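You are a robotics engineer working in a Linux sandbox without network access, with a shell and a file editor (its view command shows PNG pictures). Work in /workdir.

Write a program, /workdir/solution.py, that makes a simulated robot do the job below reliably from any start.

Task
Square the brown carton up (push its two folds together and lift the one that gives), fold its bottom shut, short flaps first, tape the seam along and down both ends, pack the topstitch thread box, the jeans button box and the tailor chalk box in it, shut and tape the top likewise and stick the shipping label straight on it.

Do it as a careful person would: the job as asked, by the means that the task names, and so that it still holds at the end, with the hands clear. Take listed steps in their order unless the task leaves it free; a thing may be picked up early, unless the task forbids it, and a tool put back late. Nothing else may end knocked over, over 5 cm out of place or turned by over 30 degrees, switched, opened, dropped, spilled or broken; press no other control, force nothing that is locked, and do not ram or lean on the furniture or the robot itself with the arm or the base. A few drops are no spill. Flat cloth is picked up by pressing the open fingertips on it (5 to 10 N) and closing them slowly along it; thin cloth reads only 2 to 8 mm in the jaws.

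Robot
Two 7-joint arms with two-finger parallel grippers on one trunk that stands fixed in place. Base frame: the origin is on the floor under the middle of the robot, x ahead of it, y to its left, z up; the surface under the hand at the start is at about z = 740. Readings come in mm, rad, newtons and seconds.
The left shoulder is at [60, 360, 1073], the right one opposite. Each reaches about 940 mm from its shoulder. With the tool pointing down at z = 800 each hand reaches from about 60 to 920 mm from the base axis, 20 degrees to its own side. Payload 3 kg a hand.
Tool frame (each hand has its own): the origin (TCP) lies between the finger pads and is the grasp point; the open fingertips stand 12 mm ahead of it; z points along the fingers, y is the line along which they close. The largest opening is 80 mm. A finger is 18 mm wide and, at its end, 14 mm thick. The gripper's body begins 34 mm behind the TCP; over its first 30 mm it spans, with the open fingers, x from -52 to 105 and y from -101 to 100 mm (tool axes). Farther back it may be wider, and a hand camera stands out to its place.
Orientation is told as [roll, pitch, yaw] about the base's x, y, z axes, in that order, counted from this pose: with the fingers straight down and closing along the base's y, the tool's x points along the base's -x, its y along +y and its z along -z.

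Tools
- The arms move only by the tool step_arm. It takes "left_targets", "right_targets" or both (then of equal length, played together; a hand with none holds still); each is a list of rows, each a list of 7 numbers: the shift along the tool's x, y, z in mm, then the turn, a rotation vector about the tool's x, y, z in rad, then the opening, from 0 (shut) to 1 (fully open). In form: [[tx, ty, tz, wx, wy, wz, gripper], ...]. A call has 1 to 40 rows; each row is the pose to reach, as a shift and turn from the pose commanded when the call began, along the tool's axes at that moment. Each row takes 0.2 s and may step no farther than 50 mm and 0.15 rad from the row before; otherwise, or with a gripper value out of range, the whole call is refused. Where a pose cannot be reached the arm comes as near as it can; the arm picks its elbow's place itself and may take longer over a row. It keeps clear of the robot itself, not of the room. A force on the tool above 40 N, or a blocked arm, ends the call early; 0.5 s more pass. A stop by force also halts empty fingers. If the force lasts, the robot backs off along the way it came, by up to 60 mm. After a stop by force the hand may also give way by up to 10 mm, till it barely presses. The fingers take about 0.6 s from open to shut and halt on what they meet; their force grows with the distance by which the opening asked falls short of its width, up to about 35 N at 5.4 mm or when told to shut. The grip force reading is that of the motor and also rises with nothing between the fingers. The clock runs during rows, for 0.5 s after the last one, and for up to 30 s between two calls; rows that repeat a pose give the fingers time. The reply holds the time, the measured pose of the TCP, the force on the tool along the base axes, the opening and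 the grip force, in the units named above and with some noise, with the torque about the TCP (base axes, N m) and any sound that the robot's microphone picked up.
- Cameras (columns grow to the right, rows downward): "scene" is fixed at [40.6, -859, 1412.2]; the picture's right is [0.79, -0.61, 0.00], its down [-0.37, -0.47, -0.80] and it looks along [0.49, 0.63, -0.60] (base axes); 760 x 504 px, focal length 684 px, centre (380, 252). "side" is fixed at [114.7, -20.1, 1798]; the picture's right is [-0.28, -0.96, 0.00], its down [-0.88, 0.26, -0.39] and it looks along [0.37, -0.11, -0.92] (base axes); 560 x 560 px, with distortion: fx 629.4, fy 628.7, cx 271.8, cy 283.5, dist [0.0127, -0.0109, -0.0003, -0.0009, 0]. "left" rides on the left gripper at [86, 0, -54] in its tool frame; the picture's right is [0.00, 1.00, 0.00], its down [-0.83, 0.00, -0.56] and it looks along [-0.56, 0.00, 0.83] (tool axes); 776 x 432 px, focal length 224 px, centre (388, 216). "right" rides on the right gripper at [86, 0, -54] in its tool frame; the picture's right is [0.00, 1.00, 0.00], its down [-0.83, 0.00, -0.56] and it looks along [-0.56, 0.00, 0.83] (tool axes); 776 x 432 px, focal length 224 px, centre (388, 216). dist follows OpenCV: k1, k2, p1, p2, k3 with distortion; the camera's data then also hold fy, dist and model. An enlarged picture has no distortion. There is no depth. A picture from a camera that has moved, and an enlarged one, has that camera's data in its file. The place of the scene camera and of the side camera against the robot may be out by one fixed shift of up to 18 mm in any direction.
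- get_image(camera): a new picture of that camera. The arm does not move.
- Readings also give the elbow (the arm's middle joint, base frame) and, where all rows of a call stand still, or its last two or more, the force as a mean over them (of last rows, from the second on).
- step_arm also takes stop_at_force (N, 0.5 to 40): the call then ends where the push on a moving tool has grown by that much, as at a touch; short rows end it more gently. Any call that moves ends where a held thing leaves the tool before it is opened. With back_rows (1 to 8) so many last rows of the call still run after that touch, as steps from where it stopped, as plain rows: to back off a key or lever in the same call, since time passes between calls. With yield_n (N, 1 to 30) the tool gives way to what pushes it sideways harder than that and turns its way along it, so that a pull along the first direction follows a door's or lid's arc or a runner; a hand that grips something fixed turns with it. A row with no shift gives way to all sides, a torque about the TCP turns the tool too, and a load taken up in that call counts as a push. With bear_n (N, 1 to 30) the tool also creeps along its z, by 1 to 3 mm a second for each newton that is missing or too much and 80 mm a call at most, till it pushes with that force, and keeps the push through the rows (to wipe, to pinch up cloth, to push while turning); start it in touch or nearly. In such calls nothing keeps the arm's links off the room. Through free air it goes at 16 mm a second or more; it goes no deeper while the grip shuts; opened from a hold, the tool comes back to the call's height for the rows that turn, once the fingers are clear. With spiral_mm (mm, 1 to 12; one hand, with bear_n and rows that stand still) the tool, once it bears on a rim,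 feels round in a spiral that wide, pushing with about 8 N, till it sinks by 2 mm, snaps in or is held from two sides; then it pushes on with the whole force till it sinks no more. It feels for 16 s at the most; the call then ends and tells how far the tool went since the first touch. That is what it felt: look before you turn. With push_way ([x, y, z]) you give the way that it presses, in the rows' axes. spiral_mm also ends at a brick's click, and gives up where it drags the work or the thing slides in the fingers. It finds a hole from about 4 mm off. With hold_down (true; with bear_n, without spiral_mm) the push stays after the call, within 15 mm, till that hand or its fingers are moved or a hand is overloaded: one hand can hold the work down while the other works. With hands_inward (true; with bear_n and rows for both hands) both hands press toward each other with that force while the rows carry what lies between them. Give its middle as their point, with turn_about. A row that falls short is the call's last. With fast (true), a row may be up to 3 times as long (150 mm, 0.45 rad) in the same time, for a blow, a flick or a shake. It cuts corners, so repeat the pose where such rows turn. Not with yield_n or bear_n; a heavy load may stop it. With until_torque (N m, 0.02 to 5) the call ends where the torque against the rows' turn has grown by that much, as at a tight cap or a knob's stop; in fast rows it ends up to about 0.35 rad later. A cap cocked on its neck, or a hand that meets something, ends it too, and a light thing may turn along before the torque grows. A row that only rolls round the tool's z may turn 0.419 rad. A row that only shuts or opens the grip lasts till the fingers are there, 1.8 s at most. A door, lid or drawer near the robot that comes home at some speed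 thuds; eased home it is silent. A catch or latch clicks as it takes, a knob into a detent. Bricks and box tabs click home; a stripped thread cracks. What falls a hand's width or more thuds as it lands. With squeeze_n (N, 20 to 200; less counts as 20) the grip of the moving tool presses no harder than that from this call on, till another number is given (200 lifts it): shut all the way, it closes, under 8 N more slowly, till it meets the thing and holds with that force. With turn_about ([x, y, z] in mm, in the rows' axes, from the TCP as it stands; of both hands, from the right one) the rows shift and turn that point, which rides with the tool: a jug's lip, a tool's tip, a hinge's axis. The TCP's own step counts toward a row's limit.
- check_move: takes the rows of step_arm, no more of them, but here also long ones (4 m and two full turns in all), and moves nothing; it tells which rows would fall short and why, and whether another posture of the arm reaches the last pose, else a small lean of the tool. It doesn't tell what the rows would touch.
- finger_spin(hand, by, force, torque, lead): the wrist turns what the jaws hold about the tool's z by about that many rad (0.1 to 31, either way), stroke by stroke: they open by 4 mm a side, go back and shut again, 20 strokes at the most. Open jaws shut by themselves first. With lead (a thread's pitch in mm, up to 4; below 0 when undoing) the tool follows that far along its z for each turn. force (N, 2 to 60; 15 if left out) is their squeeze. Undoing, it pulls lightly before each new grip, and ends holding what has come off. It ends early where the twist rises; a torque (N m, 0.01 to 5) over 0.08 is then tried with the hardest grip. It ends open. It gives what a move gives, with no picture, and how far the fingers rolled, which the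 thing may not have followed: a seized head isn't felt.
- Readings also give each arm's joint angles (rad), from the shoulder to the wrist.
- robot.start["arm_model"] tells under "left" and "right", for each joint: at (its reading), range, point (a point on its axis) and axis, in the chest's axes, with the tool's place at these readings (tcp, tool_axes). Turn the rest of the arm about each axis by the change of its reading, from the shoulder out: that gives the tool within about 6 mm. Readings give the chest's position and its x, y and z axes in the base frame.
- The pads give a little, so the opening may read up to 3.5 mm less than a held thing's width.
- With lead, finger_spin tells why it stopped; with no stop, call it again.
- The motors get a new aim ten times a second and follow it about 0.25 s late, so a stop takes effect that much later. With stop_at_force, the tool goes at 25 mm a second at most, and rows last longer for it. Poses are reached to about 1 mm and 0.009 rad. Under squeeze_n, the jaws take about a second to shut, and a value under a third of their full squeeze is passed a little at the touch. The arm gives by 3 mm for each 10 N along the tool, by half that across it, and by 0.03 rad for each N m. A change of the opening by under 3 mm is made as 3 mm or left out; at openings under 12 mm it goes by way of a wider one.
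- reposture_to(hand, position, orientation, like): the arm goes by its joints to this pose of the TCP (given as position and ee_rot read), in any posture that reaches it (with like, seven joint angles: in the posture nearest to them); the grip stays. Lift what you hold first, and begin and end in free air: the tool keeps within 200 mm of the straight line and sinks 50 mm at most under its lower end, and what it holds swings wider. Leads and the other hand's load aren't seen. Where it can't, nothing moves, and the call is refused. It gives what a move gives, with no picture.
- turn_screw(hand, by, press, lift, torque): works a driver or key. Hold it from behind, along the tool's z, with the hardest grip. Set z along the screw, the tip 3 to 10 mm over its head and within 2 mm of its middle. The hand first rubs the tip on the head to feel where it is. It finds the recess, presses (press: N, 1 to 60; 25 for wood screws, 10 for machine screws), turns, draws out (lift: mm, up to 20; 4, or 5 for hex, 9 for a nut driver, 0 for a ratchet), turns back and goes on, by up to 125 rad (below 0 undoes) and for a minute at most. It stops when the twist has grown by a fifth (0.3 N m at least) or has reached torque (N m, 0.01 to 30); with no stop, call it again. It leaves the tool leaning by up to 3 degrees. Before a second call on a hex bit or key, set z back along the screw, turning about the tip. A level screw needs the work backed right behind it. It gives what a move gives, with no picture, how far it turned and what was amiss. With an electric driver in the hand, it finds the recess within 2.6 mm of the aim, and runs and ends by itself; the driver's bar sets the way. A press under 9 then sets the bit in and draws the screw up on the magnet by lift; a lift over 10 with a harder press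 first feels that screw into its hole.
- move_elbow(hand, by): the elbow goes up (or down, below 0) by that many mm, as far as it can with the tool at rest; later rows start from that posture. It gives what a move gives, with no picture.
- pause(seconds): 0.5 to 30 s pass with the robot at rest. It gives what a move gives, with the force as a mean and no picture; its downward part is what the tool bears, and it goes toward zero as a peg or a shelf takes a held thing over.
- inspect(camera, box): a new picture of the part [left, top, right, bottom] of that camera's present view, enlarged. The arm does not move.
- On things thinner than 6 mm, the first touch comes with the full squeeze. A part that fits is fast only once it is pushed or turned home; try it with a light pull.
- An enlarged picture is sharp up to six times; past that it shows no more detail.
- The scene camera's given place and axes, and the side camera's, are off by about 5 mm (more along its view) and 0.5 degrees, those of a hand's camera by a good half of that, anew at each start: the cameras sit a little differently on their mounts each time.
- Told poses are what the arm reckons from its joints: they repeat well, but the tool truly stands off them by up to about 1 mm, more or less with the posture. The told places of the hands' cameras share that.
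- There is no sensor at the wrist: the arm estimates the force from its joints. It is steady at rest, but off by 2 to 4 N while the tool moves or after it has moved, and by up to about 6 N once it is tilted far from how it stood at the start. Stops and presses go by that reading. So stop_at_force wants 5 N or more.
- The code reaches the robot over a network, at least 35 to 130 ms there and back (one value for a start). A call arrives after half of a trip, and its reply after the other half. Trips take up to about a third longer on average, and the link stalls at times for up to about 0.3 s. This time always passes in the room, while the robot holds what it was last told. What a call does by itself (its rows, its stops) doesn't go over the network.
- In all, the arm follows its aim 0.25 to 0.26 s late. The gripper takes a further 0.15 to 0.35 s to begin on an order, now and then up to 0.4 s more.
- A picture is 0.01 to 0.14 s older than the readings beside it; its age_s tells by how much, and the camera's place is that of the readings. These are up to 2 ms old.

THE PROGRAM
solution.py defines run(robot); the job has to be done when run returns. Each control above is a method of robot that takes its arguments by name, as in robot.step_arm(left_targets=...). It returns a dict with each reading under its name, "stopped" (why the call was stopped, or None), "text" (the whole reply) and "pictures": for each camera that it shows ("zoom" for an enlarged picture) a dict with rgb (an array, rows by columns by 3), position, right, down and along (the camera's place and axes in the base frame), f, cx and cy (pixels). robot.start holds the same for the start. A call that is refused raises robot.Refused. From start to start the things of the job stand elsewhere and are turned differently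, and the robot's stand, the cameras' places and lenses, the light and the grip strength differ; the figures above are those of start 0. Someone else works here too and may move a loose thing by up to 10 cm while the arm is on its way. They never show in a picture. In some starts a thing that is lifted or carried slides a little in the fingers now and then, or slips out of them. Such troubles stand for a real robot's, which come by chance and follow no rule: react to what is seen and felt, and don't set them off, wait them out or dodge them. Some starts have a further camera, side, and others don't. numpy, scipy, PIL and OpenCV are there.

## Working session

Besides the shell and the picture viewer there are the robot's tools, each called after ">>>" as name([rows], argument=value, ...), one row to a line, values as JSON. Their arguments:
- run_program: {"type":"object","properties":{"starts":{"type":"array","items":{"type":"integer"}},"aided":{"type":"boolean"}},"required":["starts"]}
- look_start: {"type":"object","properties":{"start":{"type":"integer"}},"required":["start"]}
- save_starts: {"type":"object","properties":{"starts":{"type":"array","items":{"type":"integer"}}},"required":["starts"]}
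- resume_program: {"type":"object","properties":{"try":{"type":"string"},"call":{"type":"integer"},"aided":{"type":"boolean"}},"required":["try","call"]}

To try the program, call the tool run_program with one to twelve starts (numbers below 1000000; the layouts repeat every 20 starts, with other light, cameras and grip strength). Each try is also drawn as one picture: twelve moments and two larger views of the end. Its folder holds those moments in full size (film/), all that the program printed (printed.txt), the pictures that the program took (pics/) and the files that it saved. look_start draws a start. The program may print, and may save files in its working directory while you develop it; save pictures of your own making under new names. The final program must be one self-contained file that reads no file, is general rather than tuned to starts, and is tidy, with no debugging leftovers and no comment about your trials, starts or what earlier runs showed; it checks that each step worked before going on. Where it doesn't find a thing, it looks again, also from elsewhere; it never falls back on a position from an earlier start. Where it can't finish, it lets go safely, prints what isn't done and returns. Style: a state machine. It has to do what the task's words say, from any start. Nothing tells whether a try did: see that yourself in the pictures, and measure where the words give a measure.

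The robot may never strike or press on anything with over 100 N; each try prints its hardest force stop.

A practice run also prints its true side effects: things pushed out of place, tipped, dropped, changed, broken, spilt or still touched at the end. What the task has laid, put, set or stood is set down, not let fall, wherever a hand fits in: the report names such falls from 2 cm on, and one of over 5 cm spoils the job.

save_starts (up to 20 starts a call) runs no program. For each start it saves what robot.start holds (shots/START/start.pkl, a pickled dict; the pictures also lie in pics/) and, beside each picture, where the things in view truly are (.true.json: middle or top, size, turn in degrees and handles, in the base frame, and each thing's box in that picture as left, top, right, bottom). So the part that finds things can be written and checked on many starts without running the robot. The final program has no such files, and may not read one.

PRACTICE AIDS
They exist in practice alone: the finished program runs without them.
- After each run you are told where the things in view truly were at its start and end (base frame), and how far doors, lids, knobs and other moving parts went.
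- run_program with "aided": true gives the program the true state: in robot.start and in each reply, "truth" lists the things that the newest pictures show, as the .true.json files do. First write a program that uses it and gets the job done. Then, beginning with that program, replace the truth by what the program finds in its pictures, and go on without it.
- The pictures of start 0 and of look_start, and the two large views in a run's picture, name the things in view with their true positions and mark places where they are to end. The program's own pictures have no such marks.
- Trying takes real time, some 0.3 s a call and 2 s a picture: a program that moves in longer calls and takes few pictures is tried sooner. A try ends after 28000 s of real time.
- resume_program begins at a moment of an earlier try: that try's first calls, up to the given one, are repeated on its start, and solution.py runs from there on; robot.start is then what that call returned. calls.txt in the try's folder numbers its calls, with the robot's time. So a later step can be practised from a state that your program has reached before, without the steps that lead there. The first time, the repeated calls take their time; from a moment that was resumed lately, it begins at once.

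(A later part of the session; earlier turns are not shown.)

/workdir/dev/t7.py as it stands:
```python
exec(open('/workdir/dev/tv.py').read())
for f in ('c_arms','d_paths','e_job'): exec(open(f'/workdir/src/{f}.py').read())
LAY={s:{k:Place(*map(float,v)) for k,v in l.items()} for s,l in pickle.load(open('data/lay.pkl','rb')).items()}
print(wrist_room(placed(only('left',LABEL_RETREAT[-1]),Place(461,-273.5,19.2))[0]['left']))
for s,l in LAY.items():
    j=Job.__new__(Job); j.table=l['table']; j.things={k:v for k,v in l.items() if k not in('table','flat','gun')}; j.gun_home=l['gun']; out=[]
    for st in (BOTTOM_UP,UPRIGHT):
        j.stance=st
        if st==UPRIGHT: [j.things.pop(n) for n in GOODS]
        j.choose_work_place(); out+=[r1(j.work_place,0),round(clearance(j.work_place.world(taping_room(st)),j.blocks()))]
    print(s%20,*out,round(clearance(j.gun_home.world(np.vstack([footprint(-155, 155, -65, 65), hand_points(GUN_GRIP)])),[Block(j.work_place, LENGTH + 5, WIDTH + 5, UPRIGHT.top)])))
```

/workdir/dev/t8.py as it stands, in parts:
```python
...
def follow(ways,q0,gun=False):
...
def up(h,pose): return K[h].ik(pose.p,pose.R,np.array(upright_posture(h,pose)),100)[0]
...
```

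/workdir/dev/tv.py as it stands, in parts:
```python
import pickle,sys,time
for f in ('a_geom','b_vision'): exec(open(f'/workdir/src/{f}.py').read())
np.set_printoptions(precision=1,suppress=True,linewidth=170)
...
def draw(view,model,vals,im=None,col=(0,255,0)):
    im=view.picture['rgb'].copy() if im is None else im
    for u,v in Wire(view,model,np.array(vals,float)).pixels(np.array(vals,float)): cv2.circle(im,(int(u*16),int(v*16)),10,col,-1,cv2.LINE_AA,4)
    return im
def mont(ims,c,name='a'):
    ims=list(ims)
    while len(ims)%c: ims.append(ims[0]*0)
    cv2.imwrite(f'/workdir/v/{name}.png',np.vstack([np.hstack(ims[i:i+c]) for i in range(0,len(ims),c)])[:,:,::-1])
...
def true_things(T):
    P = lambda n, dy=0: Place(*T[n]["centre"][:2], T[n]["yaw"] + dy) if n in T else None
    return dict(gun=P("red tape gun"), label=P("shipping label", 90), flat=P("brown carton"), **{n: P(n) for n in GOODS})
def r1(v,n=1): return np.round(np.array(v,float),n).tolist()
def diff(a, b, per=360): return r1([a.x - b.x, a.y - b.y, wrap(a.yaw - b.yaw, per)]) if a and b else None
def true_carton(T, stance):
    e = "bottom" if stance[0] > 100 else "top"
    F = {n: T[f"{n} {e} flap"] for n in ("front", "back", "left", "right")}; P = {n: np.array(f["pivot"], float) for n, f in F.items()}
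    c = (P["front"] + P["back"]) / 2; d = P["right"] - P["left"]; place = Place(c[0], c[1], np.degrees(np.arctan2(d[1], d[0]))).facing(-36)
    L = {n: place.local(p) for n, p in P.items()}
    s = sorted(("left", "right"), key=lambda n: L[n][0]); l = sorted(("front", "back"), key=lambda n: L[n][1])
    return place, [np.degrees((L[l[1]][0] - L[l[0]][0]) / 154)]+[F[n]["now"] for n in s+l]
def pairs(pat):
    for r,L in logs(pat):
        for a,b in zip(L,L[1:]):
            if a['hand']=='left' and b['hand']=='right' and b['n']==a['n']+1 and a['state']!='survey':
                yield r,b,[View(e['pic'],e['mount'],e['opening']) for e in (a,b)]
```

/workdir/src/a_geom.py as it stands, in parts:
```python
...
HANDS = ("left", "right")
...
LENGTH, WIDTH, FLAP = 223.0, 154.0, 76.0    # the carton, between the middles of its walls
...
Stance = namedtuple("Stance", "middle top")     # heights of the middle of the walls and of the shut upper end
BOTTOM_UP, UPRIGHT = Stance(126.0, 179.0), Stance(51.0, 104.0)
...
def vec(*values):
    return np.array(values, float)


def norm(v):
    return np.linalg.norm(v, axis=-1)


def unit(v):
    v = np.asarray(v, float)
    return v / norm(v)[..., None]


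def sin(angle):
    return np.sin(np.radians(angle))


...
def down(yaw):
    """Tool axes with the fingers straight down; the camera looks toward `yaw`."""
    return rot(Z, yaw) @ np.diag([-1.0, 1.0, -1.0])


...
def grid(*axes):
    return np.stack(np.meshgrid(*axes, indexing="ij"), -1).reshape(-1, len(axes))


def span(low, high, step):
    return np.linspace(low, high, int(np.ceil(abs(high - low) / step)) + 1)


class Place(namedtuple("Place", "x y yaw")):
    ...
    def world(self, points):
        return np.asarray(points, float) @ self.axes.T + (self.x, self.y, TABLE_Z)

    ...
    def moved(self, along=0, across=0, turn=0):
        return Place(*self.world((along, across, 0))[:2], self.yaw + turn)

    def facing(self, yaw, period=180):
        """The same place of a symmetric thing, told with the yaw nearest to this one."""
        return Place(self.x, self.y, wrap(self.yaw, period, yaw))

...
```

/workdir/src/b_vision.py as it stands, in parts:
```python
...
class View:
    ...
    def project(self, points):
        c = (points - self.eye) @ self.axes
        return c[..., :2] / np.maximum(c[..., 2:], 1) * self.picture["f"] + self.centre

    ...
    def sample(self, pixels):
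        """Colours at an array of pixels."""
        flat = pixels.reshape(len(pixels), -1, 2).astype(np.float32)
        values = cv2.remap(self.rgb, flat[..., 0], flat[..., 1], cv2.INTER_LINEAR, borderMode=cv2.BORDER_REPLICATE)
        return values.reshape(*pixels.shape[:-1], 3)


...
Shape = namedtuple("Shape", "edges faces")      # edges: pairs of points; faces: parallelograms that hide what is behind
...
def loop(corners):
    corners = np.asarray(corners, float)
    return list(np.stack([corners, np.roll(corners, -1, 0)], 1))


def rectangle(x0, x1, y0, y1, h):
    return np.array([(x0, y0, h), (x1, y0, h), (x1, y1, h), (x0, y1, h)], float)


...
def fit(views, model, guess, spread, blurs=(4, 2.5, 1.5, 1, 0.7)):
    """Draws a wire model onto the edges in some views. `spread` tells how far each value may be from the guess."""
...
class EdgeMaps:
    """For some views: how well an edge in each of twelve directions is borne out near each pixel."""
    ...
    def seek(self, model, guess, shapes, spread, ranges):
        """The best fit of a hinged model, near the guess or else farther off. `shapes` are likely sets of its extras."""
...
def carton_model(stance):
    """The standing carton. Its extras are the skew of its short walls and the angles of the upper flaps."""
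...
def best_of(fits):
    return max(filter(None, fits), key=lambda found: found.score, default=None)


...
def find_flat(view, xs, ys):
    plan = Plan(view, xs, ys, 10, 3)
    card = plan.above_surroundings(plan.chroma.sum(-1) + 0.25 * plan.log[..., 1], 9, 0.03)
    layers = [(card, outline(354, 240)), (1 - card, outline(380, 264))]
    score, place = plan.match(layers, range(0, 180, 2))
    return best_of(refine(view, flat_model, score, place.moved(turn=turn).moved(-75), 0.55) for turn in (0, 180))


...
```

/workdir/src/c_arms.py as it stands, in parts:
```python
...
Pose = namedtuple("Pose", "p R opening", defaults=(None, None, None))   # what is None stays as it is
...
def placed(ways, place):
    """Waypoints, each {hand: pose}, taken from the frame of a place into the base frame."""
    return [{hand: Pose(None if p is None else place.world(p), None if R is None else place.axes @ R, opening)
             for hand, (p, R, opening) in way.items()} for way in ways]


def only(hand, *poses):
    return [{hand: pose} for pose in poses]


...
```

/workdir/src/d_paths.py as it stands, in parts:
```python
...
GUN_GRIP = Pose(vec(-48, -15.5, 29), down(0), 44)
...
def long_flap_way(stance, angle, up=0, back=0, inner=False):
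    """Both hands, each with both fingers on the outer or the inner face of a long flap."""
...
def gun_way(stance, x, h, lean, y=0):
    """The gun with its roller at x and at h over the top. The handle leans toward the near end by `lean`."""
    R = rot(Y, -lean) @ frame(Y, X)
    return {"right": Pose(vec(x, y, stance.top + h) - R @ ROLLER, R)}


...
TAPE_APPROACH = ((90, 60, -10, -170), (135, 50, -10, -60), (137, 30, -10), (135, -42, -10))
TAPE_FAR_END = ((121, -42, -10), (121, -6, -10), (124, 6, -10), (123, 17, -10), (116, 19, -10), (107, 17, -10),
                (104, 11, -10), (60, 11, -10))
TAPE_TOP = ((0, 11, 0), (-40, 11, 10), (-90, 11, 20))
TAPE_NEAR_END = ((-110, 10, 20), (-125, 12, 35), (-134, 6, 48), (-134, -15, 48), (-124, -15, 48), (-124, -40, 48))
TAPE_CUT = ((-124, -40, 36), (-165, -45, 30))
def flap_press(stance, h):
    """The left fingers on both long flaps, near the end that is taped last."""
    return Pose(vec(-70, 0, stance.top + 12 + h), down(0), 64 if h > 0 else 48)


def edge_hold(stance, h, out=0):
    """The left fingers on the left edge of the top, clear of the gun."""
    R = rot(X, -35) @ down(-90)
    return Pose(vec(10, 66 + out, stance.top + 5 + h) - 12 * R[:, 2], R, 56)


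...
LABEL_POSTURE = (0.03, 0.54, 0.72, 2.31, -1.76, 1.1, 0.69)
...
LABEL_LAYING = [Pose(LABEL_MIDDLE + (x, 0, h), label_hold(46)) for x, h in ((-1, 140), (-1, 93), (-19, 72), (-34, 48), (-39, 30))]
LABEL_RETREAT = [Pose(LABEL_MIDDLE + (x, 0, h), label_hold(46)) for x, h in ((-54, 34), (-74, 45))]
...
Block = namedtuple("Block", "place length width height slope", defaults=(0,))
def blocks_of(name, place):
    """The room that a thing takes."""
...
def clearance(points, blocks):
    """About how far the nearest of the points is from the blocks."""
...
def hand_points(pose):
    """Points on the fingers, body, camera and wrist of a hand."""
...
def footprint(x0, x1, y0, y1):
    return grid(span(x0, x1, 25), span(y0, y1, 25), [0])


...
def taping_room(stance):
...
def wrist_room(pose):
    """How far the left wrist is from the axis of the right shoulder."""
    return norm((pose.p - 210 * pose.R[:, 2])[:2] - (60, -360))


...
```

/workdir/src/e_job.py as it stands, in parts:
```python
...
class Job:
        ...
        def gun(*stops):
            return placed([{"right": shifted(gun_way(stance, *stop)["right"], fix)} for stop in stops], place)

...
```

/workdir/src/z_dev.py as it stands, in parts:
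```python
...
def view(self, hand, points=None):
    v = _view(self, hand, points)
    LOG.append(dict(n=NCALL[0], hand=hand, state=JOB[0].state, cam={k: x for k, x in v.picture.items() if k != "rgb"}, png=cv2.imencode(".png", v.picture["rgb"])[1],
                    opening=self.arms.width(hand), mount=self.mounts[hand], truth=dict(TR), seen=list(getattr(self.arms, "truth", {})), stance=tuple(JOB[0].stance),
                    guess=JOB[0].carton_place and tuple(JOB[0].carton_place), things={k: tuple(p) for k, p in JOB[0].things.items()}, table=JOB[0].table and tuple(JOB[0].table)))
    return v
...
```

View /workdir/v/a.png

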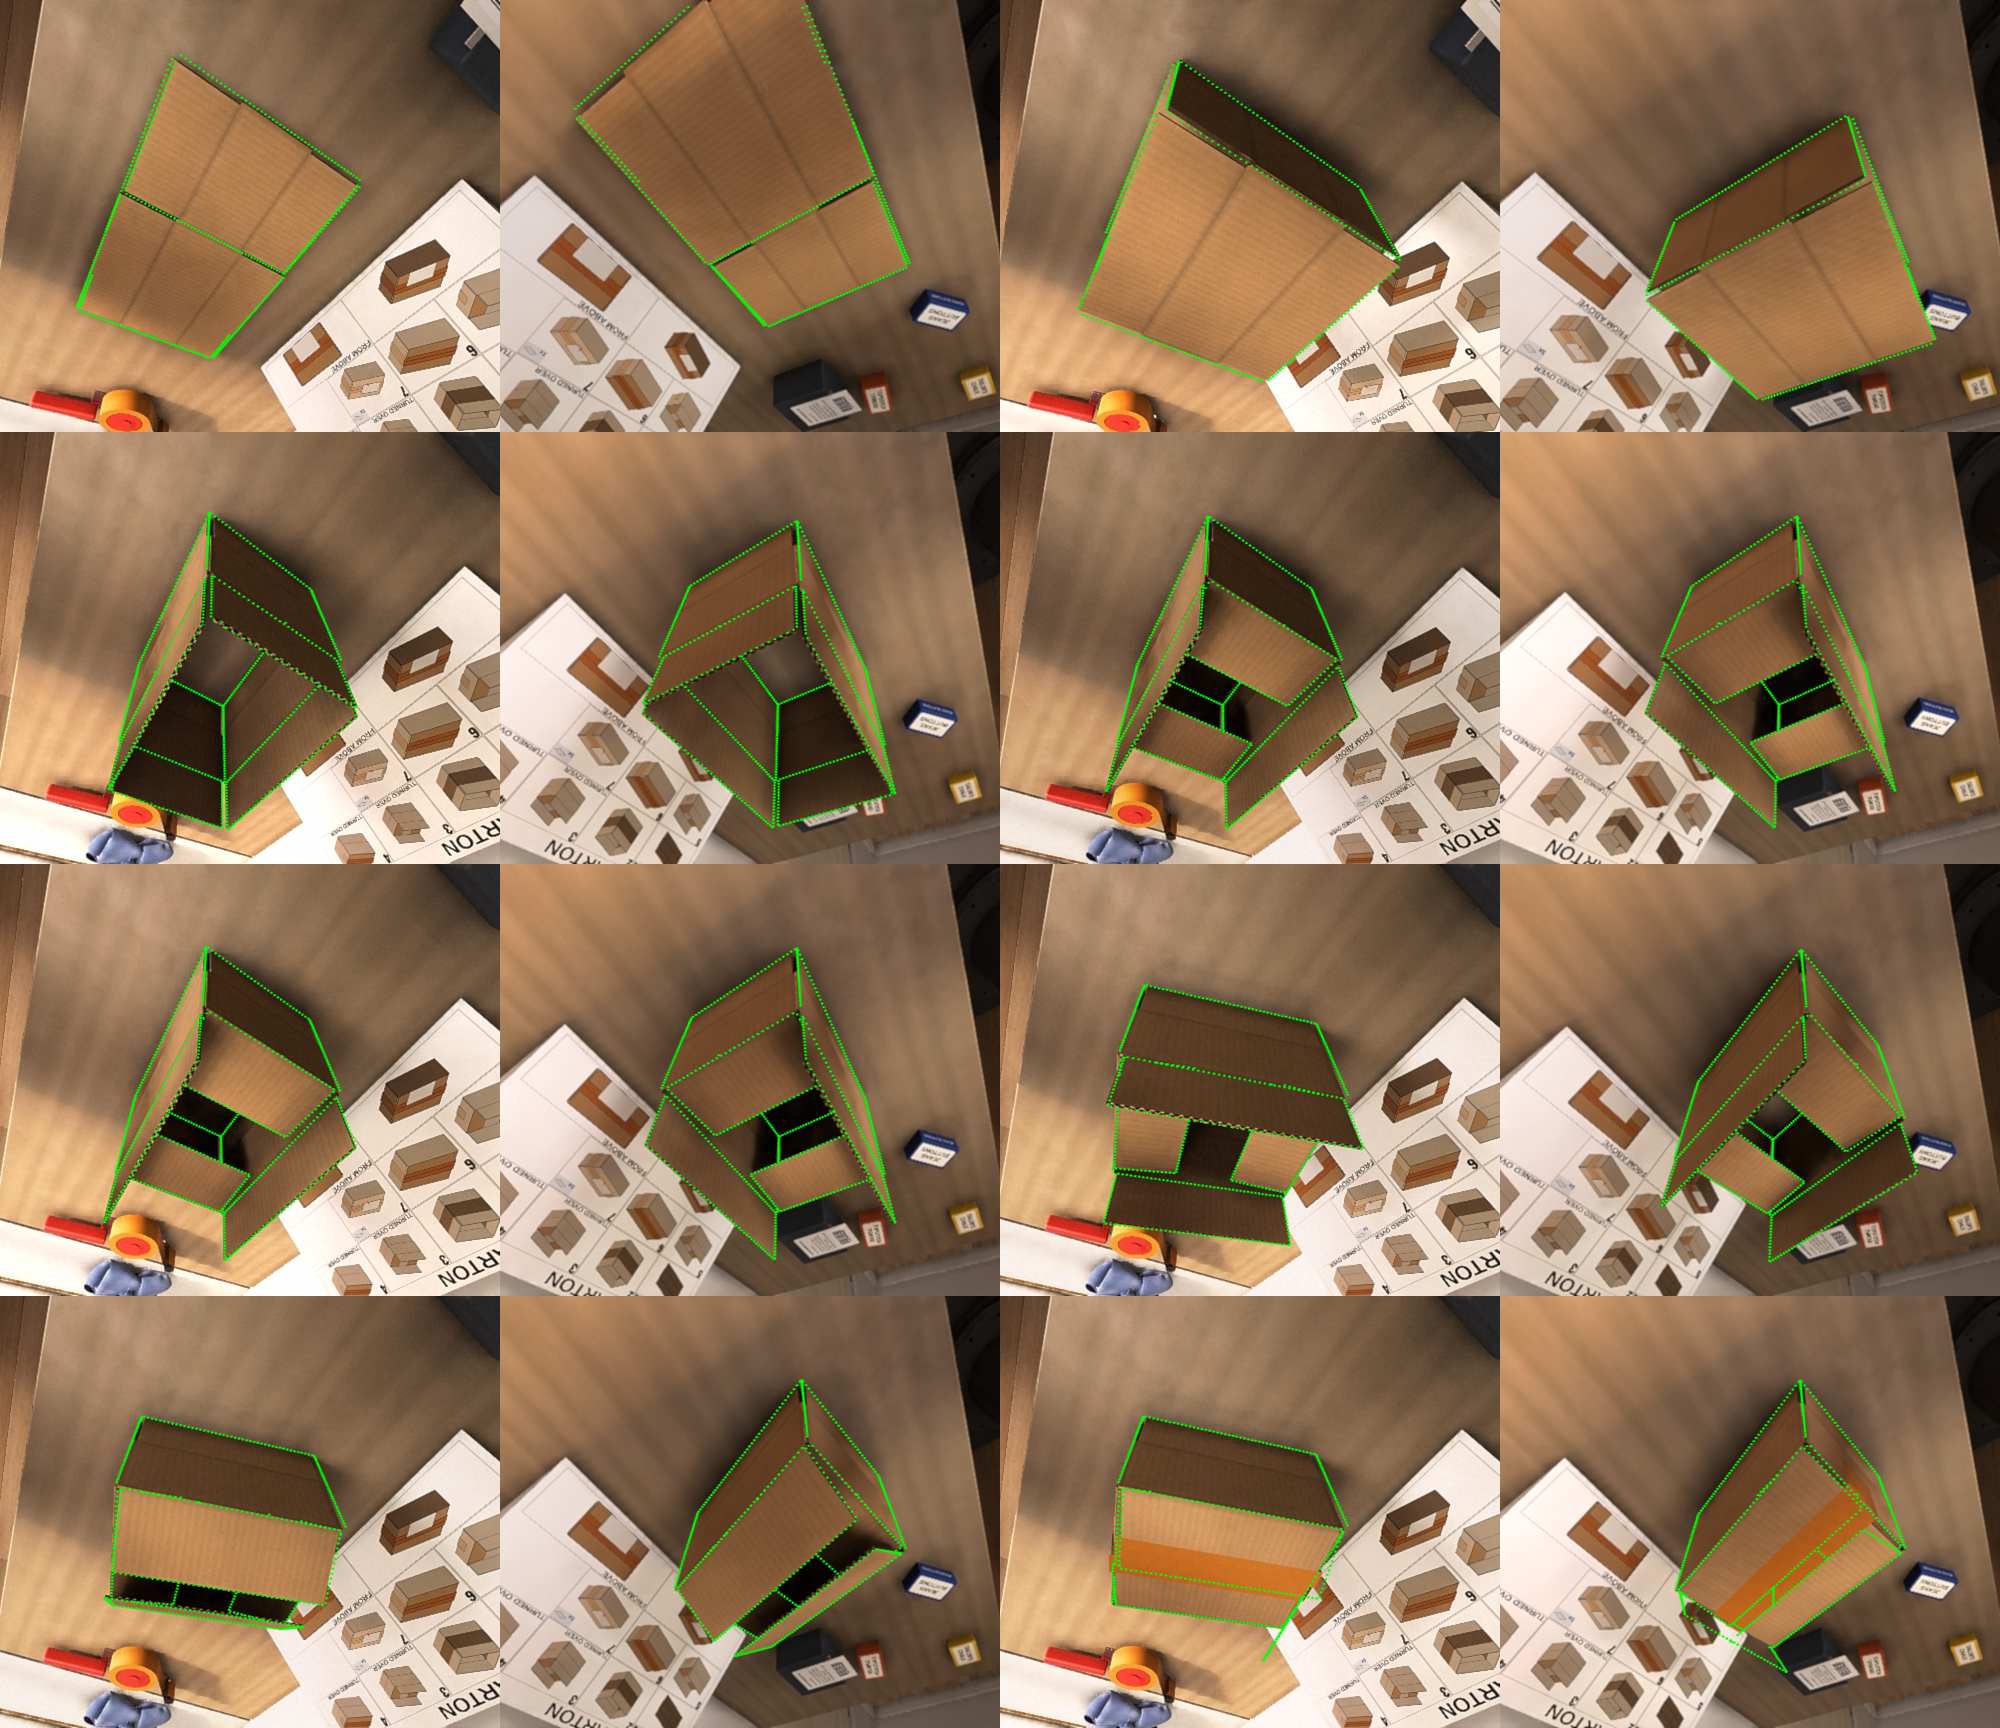

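```bash
cd /workdir; dev/sub <<'E'
@@ b_vision
<<<<
def find_tube(views, guess):
....
                                [span(-30, 110, 5)] * 2 + [span(-70, 90, 5)] * 2)
====
def sealed_model(stance):
    """The carton with its upper end taped. Its extras are the skew and the tape's offset from the seam."""
    def model(skew, offset):
        top = rectangle(-LENGTH / 2 - 1.5, LENGTH / 2 + 1.5, -WIDTH / 2 - 1.5, WIDTH / 2 + 1.5, stance.top)
        top[:, 0] += top[:, 1] * sin(skew)
        foot = top * (1, 1, 0) + 2 * Z
        tape = rectangle(-LENGTH / 2, LENGTH / 2, offset - TAPE_WIDTH / 2, offset + TAPE_WIDTH / 2, stance.top)
        walls = [np.array([*upper, *lower[::-1]]) for upper, lower in zip(loop(top), loop(foot))]
        return Shape(loop(top) + loop(foot) + list(zip(top, foot)) + loop(tape)[::2], [top] + walls)
    return model


def find_lying(views, guess):
    """The place of the lying carton and the angle of its short walls, or None."""
    flat = best_of(find_flat(view, *around(guess.moved(75), 330)) for view in views)
    flat = flat and fit(views, flat_model, flat.place, (5, 5, 3))
    if flat and flat.score > 0.7:
        return Lying(flat.place.facing(-90, 360), 2, flat.score)
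    tube = EdgeMaps(views).seek(tube_model, guess, [[a] for a in span(5, 110, 7)], (8, 8, 4, 5), [span(2, 130, 2)])
    return tube and Lying(tube.place.facing(-90, 360), max(2, tube.extras[0]), tube.score)


def find_carton(views, guess, stance):
    shapes = [(0, short, short, long, long) for short, long in ((0, 0), (0, -40), (95, 0), (95, -40), (95, 52))]
    found = EdgeMaps(views).seek(carton_model(stance), guess, shapes, (8, 8, 4, 3, 6, 6, 6, 6),
                                 [span(-30, 110, 5)] * 2 + [span(-70, 90, 5)] * 2)
    if found is None:
        return None
    place = found.place.facing(-36)
    order = 1 if abs(place.yaw - found.place.yaw) < 90 else -1
    return Carton(place, found.extras[0], found.extras[1:3][::order], found.extras[3:][::order], found.score)


def find_sealed(views, guess, stance):
    found = EdgeMaps(views).seek(sealed_model(stance), guess, [(0, 0)], (8, 8, 4, 3, 5), [span(-24, 24, 3)])
    return found and Sealed(found.place.facing(guess.yaw), found.extras[1], found.score)


def tape_share(view, place, points):
    """The share of these points on the carton that is more orange than the card to both sides of them."""
    def orange(across):
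        return -np.diff(np.log(view.sample(view.project(place.world(points + across * Y))))) @ (0.5, 1)

    return np.mean(orange(0) - (orange(-45) + orange(45)) / 2 > 0.2)
>>>>
<<<<
def flat_model():
====
def flat_model():
>>>>
<<<<
# ---------------------------------------------------------------- the things of the job

====
# ---------------------------------------------------------------- the things of the job

Lying = namedtuple("Lying", "place angle score")
Carton = namedtuple("Carton", "place skew short long score")    # flap angles, inward: at -x and +x, at -y and +y
Sealed = namedtuple("Sealed", "place offset score")


>>>>
@@ a_geom
<<<<
LABEL_SIZE, FEEDER_HEIGHT = (114.0, 76.0), 75.0
====
LABEL_SIZE, FEEDER_HEIGHT, TAPE_WIDTH = (114.0, 76.0), 75.0, 48.0
>>>>
<<<<
class Place(namedtuple("Place", "x y yaw")):
====
def around(place, radius):
    return (place.x - radius, place.x + radius), (place.y - radius, place.y + radius)


class Place(namedtuple("Place", "x y yaw")):
>>>>
@@ e_job
<<<<
Carton = namedtuple("Carton", "place skew short long")      # flap angles: at -x and +x, at -y and +y; inward counts up
====
>>>>
<<<<
def around(place, radius):
    return (place.x - radius, place.x + radius), (place.y - radius, place.y + radius)


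====
>>>>
@@ d_paths
<<<<
LABEL_MIDDLE = vec(0, 34, UPRIGHT.top)
====
LABEL_MIDDLE = vec(25, 34, UPRIGHT.top)
>>>>
E
cat > dev/t21.py <<'E'
exec(open('/workdir/dev/tv.py').read())
ims=[]; rng=np.random.default_rng(0); far=float(sys.argv[2]) if len(sys.argv)>2 else 0; only=[int(a) for a in sys.argv[3:]]
for r,e,V in pairs(sys.argv[1]):
    if only and e['n'] not in only: continue
    t0=time.time(); mv=lambda g: g.moved(*(far*unit(rng.normal(size=2))),rng.uniform(-25,25)) if far else g
    if e['guess'] is None:
        t=true_things(e['truth'])['flat']; ang=e['truth']['right wall']['now']
        f=find_lying(V,mv(Place(*e['things']['flat']).facing(-90,360)))
        print(r,e['n'],'tube',ang,f and (diff(f[0],t),r1(f[1]-ang),r1(f[2],2)),r1(time.time()-t0)); 
        if f: ims+=[draw(v,tube_model,[*f[0],f[1]])[:,138:638] for v in V]
        continue
    st=Stance(*e['stance']); p,x=true_carton(e['truth'],st); g=mv(Place(*e['guess']).facing(p.yaw))
    if min(x[3:])>80:
        f=find_sealed(V,g,st); print(r,e['n'],'sealed',f and (diff(f.place,p),r1(f.offset),r1(f.score,2)),r1(time.time()-t0))
        for v in V:
            o=lambda pts:r1(-np.diff(np.log(v.sample(v.project(f.place.world(pts)))))@(0.5,1),2)
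            print('  top',o(grid([0],[-60,-45,-30,-20,0,20,30,45,60],[st.top])),'near',o(grid([-113],[-45,0,45],[st.top-20])),o(grid([-113],[0],st.top-np.arange(5,80,10))))
        ims+=[draw(v,sealed_model(st),[*f.place,x[0],f.offset])[:,138:638] for v in V]; continue
    f=find_carton(V,g,st)
    print(r,e['n'],r1(x,0),'guess',diff(g,p),f and (diff(f.place,p),r1(np.r_[f.skew,f.short,f.long]-x,0),r1(f.score,2)),r1(time.time()-t0))
    if f: ims+=[draw(v,carton_model(st),[*f.place,f.skew,*f.short,*f.long])[:,138:638] for v in V]
mont(ims[:16],4)
E
python3 dev/t21.py '06[12]*' 0 174 359 31 32 51 72 & python3 dev/t21.py '06[12]*' 100 174 359 51 72 87 131 202 316 ; wait; python3 dev/t7.py
```

```text
061_start7 51 tube 2.0 ([0.1, -1.5, -0.1], 0.0, 0.88) 1.2
061_start7 72 tube 90.4 ([-0.2, -0.9, -0.2], -0.3, 0.78) 3.0
062_start7 174 sealed ([0.5, 0.5, -0.1], -0.9, 0.76) 0.7
  top [0.61, 0.6, 0.6, 1.28, 1.27, 1.3, 0.59, 0.57, 0.58] near [0.58, 1.18, 0.51] [0.81, 1.04, 1.29, 0.72, 0.6, 0.54, 0.55, 0.57]
  top [0.6, 0.6, 0.61, 1.35, 1.37, 1.21, 0.59, 0.58, 0.59] near [0.54, 1.08, 0.54] [1.02, 1.11, 1.04, 0.98, 0.96, 0.95, 0.8, 0.64]
062_start7 359 sealed ([0.6, 0.1, -0.2], -0.5, 0.7) 0.7
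  top [0.59, 0.6, 0.58, 1.24, 1.29, 1.28, 0.6, 0.61, 0.61] near [0.57, 1.19, 0.56] [1.13, 1.19, 1.23, 0.98, 0.61, 0.6, 0.6, 0.6]
  top [0.6, 0.59, 0.59, 1.38, 1.36, 1.29, 0.6, 0.6, 0.6] near [0.57, 0.6, 0.54] [0.62, 0.61, 0.63, 0.63, 0.69, 0.85, 0.91, 0.91]
061_start7 51 tube 2.0 ([0.1, -1.4, -0.1], 0.0, 0.89) 1.2
061_start7 72 tube 90.4 ([-0.2, -0.9, -0.2], -0.3, 0.79) 21.7
061_start7 87 [3.0, 0.0, -0.0, 0.0, 0.0] guess [58.3, -83.4, 2.2] ([-0.3, -0.8, -0.2], [-0.0, -0.0, -1.0, -0.0, -0.0], 0.66) 16.4
062_start7 131 [2.0, 97.0, 96.0, 52.0, 52.0] guess [-71.2, -70.7, -24.6] ([-0.1, -0.7, 0.2], [1.0, -0.0, 3.0, -0.0, -0.0], 0.81) 16.3
062_start7 174 sealed ([0.5, 0.5, -0.1], -0.9, 0.75) 2.3
  top [0.61, 0.6, 0.6, 1.28, 1.27, 1.3, 0.59, 0.57, 0.58] near [0.58, 1.18, 0.51] [0.8, 1.03, 1.29, 0.72, 0.6, 0.54, 0.55, 0.57]
  top [0.6, 0.6, 0.61, 1.35, 1.37, 1.21, 0.59, 0.58, 0.59] near [0.54, 1.08, 0.54] [1.03, 1.11, 1.04, 0.98, 0.96, 0.95, 0.8, 0.64]
062_start7 202 [-2.0, 0.0, -0.0, -42.0, -41.0] guess [-85.0, -52.4, 1.8] ([0.1, -0.8, -0.4], [-0.0, -2.0, -1.0, 1.0, 1.0], 0.76) 15.2
062_start7 316 [-2.0, 96.0, 97.0, 52.0, 52.0] guess [3.4, 101.9, -23.7] ([0.4, -0.8, -0.0], [-0.0, 8.0, 1.0, -1.0, -0.0], 0.82) 15.4
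062_start7 359 sealed ([0.5, 0.1, -0.3], -0.4, 0.71) 2.2
  top [0.59, 0.6, 0.58, 1.24, 1.3, 1.28, 0.6, 0.61, 0.61] near [0.57, 1.19, 0.56] [1.13, 1.19, 1.23, 0.98, 0.61, 0.6, 0.6, 0.6]
  top [0.6, 0.59, 0.59, 1.37, 1.36, 1.29, 0.6, 0.6, 0.6] near [0.57, 0.6, 0.54] [0.63, 0.6, 0.63, 0.63, 0.69, 0.85, 0.91, 0.91]
228.39985274873612
0 [460.0, -310.0, 18.0] 23 [490.0, -270.0, 27.0] 55 79
1 [490.0, -270.0, 18.0] 29 [480.0, -270.0, 27.0] 24 100
2 [490.0, -270.0, 18.0] 28 [490.0, -270.0, 27.0] 64 100
3 [490.0, -270.0, 18.0] 56 [480.0, -270.0, 27.0] 76 16
4 [490.0, -270.0, 18.0] 32 [490.0, -270.0, 27.0] 39 100
5 [490.0, -270.0, 18.0] 36 [460.0, -270.0, 27.0] 25 100
6 [490.0, -270.0, 18.0] 41 [490.0, -270.0, 27.0] 22 28
7 [490.0, -270.0, 18.0] 29 [490.0, -270.0, 27.0] 22 79
8 [490.0, -270.0, 18.0] 32 [490.0, -270.0, 27.0] 30 81
9 [490.0, -270.0, 18.0] 26 [490.0, -270.0, 27.0] 100 100
10 [490.0, -270.0, 18.0] 71 [490.0, -270.0, 27.0] 85 46
11 [490.0, -270.0, 18.0] 57 [480.0, -270.0, 27.0] 28 20
12 [490.0, -270.0, 18.0] 32 [490.0, -270.0, 27.0] 47 57
13 [490.0, -270.0, 18.0] 29 [490.0, -270.0, 27.0] 74 100
14 [570.0, -270.0, 18.0] 37 [570.0, -270.0, 27.0] 100 90
15 [490.0, -270.0, 18.0] 24 [490.0, -270.0, 27.0] 74 100
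16 [490.0, -270.0, 18.0] 55 [490.0, -270.0, 27.0] 95 69
18 [430.0, -320.0, 18.0] 29 [440.0, -260.0, 27.0] -8 30
19 [490.0, -270.0, 18.0] 32 [490.0, -270.0, 27.0] 29 100
```

```bash
cd /workdir; cat > dev/t22.py <<'E'
exec(open('/workdir/dev/tv.py').read())
for f in ('c_arms','d_paths','e_job'): exec(open(f'/workdir/src/{f}.py').read())
LAY={s%20:{k:Place(*map(float,v)) for k,v in l.items()} for s,l in pickle.load(open('data/lay.pkl','rb')).items()}
l=LAY[18]; print({k:r1(v,0) for k,v in l.items()})
bl=blocks_of('leaflet',l['leaflet'])+blocks_of('label',l['label']); room=taping_room(UPRIGHT)
gh=l['gun'].world(np.vstack([footprint(-155, 155, -65, 65), hand_points(GUN_GRIP)]))
for yaw in (18,27,36,45,54):
    res=[]
    for x,y in grid(span(400,500,10),span(-340,-180,10)):
        p=Place(x,y,yaw); gun=placed([gun_way(UPRIGHT,*TAPE_NEAR_END[2])],p)[0]['right']
        res.append((round(clearance(p.world(room),bl)),x,y,round(norm((gun.p+104*gun.R[:,0])[:2]-(90,-325))),round(wrist_room(placed(only('left',LABEL_RETREAT[-1]),p)[0]['left'])),round(clearance(gh,[Block(p,228,159,104)]))))
    print(yaw,sorted([r for r in res if r[3]>98 and r[4]>212 and r[5]>12],reverse=True)[:3])
p=Place(440,-260,27); w=p.world(room); c=[clearance(q[None],bl) for q in w]; print(r1(room[np.argsort(c)[:4]]))
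E
python3 dev/t22.py; cat dev/t11.py | head -40; ls runs/062_start7 runs/062_start7/pics | head -30
```

```text
{'table': [246.0, -725.0, 0.0], 'leaflet': [632.0, -136.0, -4.0], 'gun': [514.0, -474.0, 2.0], 'label': [596.0, 195.0, 11.0], 'flat': [346.0, -50.0, -87.0], 'topstitch thread box': [487.0, 326.0, 90.0], 'tailor chalk box': [394.0, 134.0, 82.0], 'jeans button box': [377.0, 271.0, -122.0]}
18 [(-57, np.float64(490.0), np.float64(-270.0), 100, 256, 22), (-60, np.float64(500.0), np.float64(-180.0), 107, 285, 99), (-61, np.float64(500.0), np.float64(-190.0), 104, 281, 92)]
27 [(-8, np.float64(440.0), np.float64(-260.0), 102, 220, 30), (-9, np.float64(440.0), np.float64(-270.0), 110, 220, 22), (-10, np.float64(440.0), np.float64(-280.0), 119, 221, 13)]
36 [(-10, np.float64(420.0), np.float64(-210.0), 101, 219, 57), (-11, np.float64(420.0), np.float64(-220.0), 109, 219, 51), (-11, np.float64(420.0), np.float64(-230.0), 117, 218, 46)]
45 [(7, np.float64(400.0), np.float64(-180.0), 117, 222, 72), (7, np.float64(400.0), np.float64(-190.0), 124, 221, 65), (6, np.float64(400.0), np.float64(-200.0), 132, 220, 58)]
54 [(12, np.float64(400.0), np.float64(-180.0), 168, 245, 72), (12, np.float64(400.0), np.float64(-190.0), 175, 245, 64), (11, np.float64(400.0), np.float64(-200.0), 183, 245, 56)]
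[[296.8, -110.0, 205.1], [251.1, -132.0, 168.1], [261.8, -132.0, 184.9], [249.7, -245.0, 231.7]]
exec(open('/workdir/dev/t8.py').read().split('for W in')[0])
Q=pickle.load(open('/workdir/runs/063_start7/q.pkl','rb'))
for st in (UPRIGHT,BOTTOM_UP):
 for yaw in (9,18,27,36,45):
  for y in (-330,-300,-270,-240,-210):
    row=[]
    for x in (430,460,490):
        W=Place(x,y,yaw); q=np.array(Q[0]['right']); c=[]; m=9; ok=True
        for t in TAPE_NEAR_END+TAPE_CUT+((-165,40,30),):
            p=placed([gun_way(st,*t)],W)[0]['right']; q,o=K['right'].ik(p.p,p.R,q,100); ok&=o
            k=caps(K['right'],q,True); c.append(own(k)[0]); m=min(m,K['right'].margin(q).min())
            if t==TAPE_NEAR_END[2]: e=p.p+p.R@vec(104,0,0)
        row.append('%4d m%.2f%s (%d,%d)'%(min(c),m,'' if ok else 'X',e[0],e[1]))
    print(yaw,y,' | '.join(row))
 if st==UPRIGHT: print()
runs/062_start7:
calls.txt
fail1.png
film
film.png
pics
printed.txt
snap.pkl
solution.py
views.pkl

runs/062_start7/pics:
124_zoom.json
124_zoom.png
125_left.json
125_left.png
126_right.json
126_right.png
129_zoom.json
129_zoom.png
130_zoom.json
130_zoom.png
150_zoom.json
150_zoom.png
151_zoom.json
151_zoom.png
162_zoom.json
162_zoom.png
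163_zoom.json
163_zoom.png
```

```bash
cd /workdir; cat dev/t8.py
```

```text
import pickle,sys
G={}; exec(open('/workdir/dev/col.py').read(),G)
for f in ('a_geom','b_vision','c_arms','d_paths'): exec(open(f'/workdir/src/{f}.py').read())
K=G['K']; caps=G['caps']; clear=G['clear']; own=G['own']; sweep=G['sweep']
def follow(ways,q0,gun=False):
    q=dict(q0); res=dict(ok=True,m=(9,0),arm=(999,),own=(999,))
    for i,w in enumerate(ways):
        for h,p in w.items():
            ok,m,Q=sweep(K[h],[(p.p,p.R)],q[h]); q[h]=Q[-1]; res['ok']&=ok
            if i: res['m']=min(res['m'],(float(m[0]),h[0]+str(m[1])))
        c={h:caps(K[h],q[h],gun and h=='right') for h in q}
        if i and len(c)==2: res['arm']=min(res['arm'],clear(c['left'],c['right']))
        for h in c: res['own']=min(res['own'],own(c[h]))
    return '%s m%s arm%s own%s'%('ok' if res['ok'] else 'NO',res['m'],res['arm'],res['own'][:2])
def up(h,pose): return K[h].ik(pose.p,pose.R,np.array(upright_posture(h,pose)),100)[0]
for W in [Place(490,-272,18),Place(460,-272,18),Place(570,-270,18),Place(490,-330,18),Place(490,-220,18),Place(490,-272,30),Place(450,-272,30),Place(450,-300,40),Place(430,-300,40),Place(430,-250,40),Place(490,-272,40)]:
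    print(tuple(W))
    for st in (BOTTOM_UP,UPRIGHT):
        g=placed([{'right':Pose(vec(30,-330,230),down(-10))}],W)[0]['right']
        w=[{'left':flap_press(st,-4),**gun_way(st,140,60,-10,-150)},gun_way(st,*TAPE_START)]+[gun_way(st,*t) for t in TAPE_FAR_END[::3]+TAPE_FAR_END[-1:]]
        w+=[{'left':edge_hold(st,80,140)}]+[gun_way(st,*t) for t in TAPE_TOP]+[{'left':edge_hold(st,-11)}]+[gun_way(st,*t) for t in TAPE_NEAR_END+TAPE_CUT]+[gun_way(st,-165,40,30)]
        w=placed(w,W); print('  tape',follow(w,{'left':up('left',w[0]['left']),'right':up('right',g)},True))
    w=placed([long_flap_way(UPRIGHT,-42,120,40),long_flap_way(UPRIGHT,-42,0,30),long_flap_way(UPRIGHT,97),long_flap_way(BOTTOM_UP,0,80,40),long_flap_way(BOTTOM_UP,97)],W); print('  long',follow(w,{h:up(h,w[0][h]) for h in HANDS}))
    w=placed([clamp_way(QUARTERS[0].start+Z*90,0,0,130)]+quarter_turn(QUARTERS[0])+quarter_turn(QUARTERS[1]),W); print('  turn',follow(w,{h:np.array(CLAMP_POSTURES[h]) for h in HANDS}))
```

```bash
cd /workdir; cat > dev/t23.py <<'E'
exec(open('/workdir/dev/t8.py').read().split('for W in')[0])
for W in [Place(490,-270,18),Place(490,-270,27),Place(440,-260,27),Place(420,-220,36),Place(400,-190,45),Place(410,-230,45),Place(400,-190,54)]:
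    print(tuple(W)); st=UPRIGHT
    g=placed([{'right':Pose(vec(30,-330,230),down(-10))}],W)[0]['right']
    w=[{'left':flap_press(st,-4),**gun_way(st,*TAPE_APPROACH[0])}]+[gun_way(st,*t) for t in TAPE_APPROACH[1:]+TAPE_FAR_END[::3]+TAPE_FAR_END[-1:]]
    w+=[{'left':edge_hold(st,80,140)}]+[gun_way(st,*t) for t in TAPE_TOP]+[{'left':edge_hold(st,-11)}]+[gun_way(st,*t) for t in TAPE_NEAR_END+TAPE_CUT]+[gun_way(st,-165,40,30)]
    w=placed(w,W); print('  tape',follow(w,{'left':up('left',w[0]['left']),'right':up('right',g)},True))
    w=placed([long_flap_way(UPRIGHT,-42,120,40),long_flap_way(UPRIGHT,-42,0,30),long_flap_way(UPRIGHT,97)],W); print('  long',follow(w,{h:up(h,w[0][h]) for h in HANDS}))
    w=placed(only('left',*LABEL_LAYING,*LABEL_RETREAT),W); print('  label',follow(w,{'left':np.array(LABEL_POSTURE)}))
E
python3 dev/t23.py
```

```text
(490, -270, 18)
  tape ok m(0.28, 'r4') arm(45, 'hand', 'roll') own(28, 'handle')
  long ok m(0.61, 'r4') arm(38, 'cam', 'cam') own(252, 'wr')
  label ok m(0.75, 'l2') arm(999,) own(389, 'wr')
(490, -270, 27)
  tape NO m(0.4, 'l6') arm(45, 'hand', 'roll') own(65, 'handle')
  long ok m(0.5, 'l6') arm(38, 'cam', 'cam') own(274, 'wr')
  label ok m(0.64, 'l2') arm(999,) own(394, 'wr')
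(440, -260, 27)
  tape ok m(0.31, 'r4') arm(45, 'hand', 'roll') own(28, 'handle')
  long ok m(0.37, 'l6') arm(38, 'cam', 'cam') own(225, 'wr')
  label ok m(0.77, 'l2') arm(999,) own(388, 'wr')
(420, -220, 36)
  tape ok m(0.23, 'l6') arm(45, 'hand', 'roll') own(35, 'handle')
  long ok m(0.35, 'l7') arm(38, 'cam', 'cam') own(206, 'wr')
  label ok m(0.83, 'l2') arm(999,) own(383, 'wr')
(400, -190, 45)
  tape ok m(0.05, 'l1') arm(45, 'hand', 'roll') own(49, 'handle')
  long ok m(0.13, 'l7') arm(38, 'cam', 'cam') own(172, 'wr')
  label ok m(0.86, 'l2') arm(999,) own(379, 'wr')
(410, -230, 45)
  tape ok m(0.13, 'l1') arm(45, 'fa2', 'sh') own(79, 'handle')
  long ok m(0.27, 'l7') arm(38, 'cam', 'cam') own(203, 'wr')
  label ok m(0.68, 'l2') arm(999,) own(384, 'cam')
(400, -190, 54)
  tape NO m(0.0, 'l1') arm(45, 'hand', 'roll') own(43, 'wr')
  long ok m(0.14, 'l7') arm(38, 'cam', 'cam') own(180, 'wr')
  label ok m(0.76, 'l2') arm(999,) own(382, 'cam')
```

```bash
cd /workdir; python3 -c "
from PIL import Image
im=Image.open('runs/062_start7/pics/130_zoom.png'); print(im.size)
import glob
a=Image.open('start0/pics/000_scene.png'); print(a.size)
"; ls v pics | head -30; grep -il leaflet -r start0/pics/*.json | head
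```

```text
(776, 432)
(760, 504)
pics:

v:
a.png
scene0.png
scene1.png
side0.png
side1.png
```

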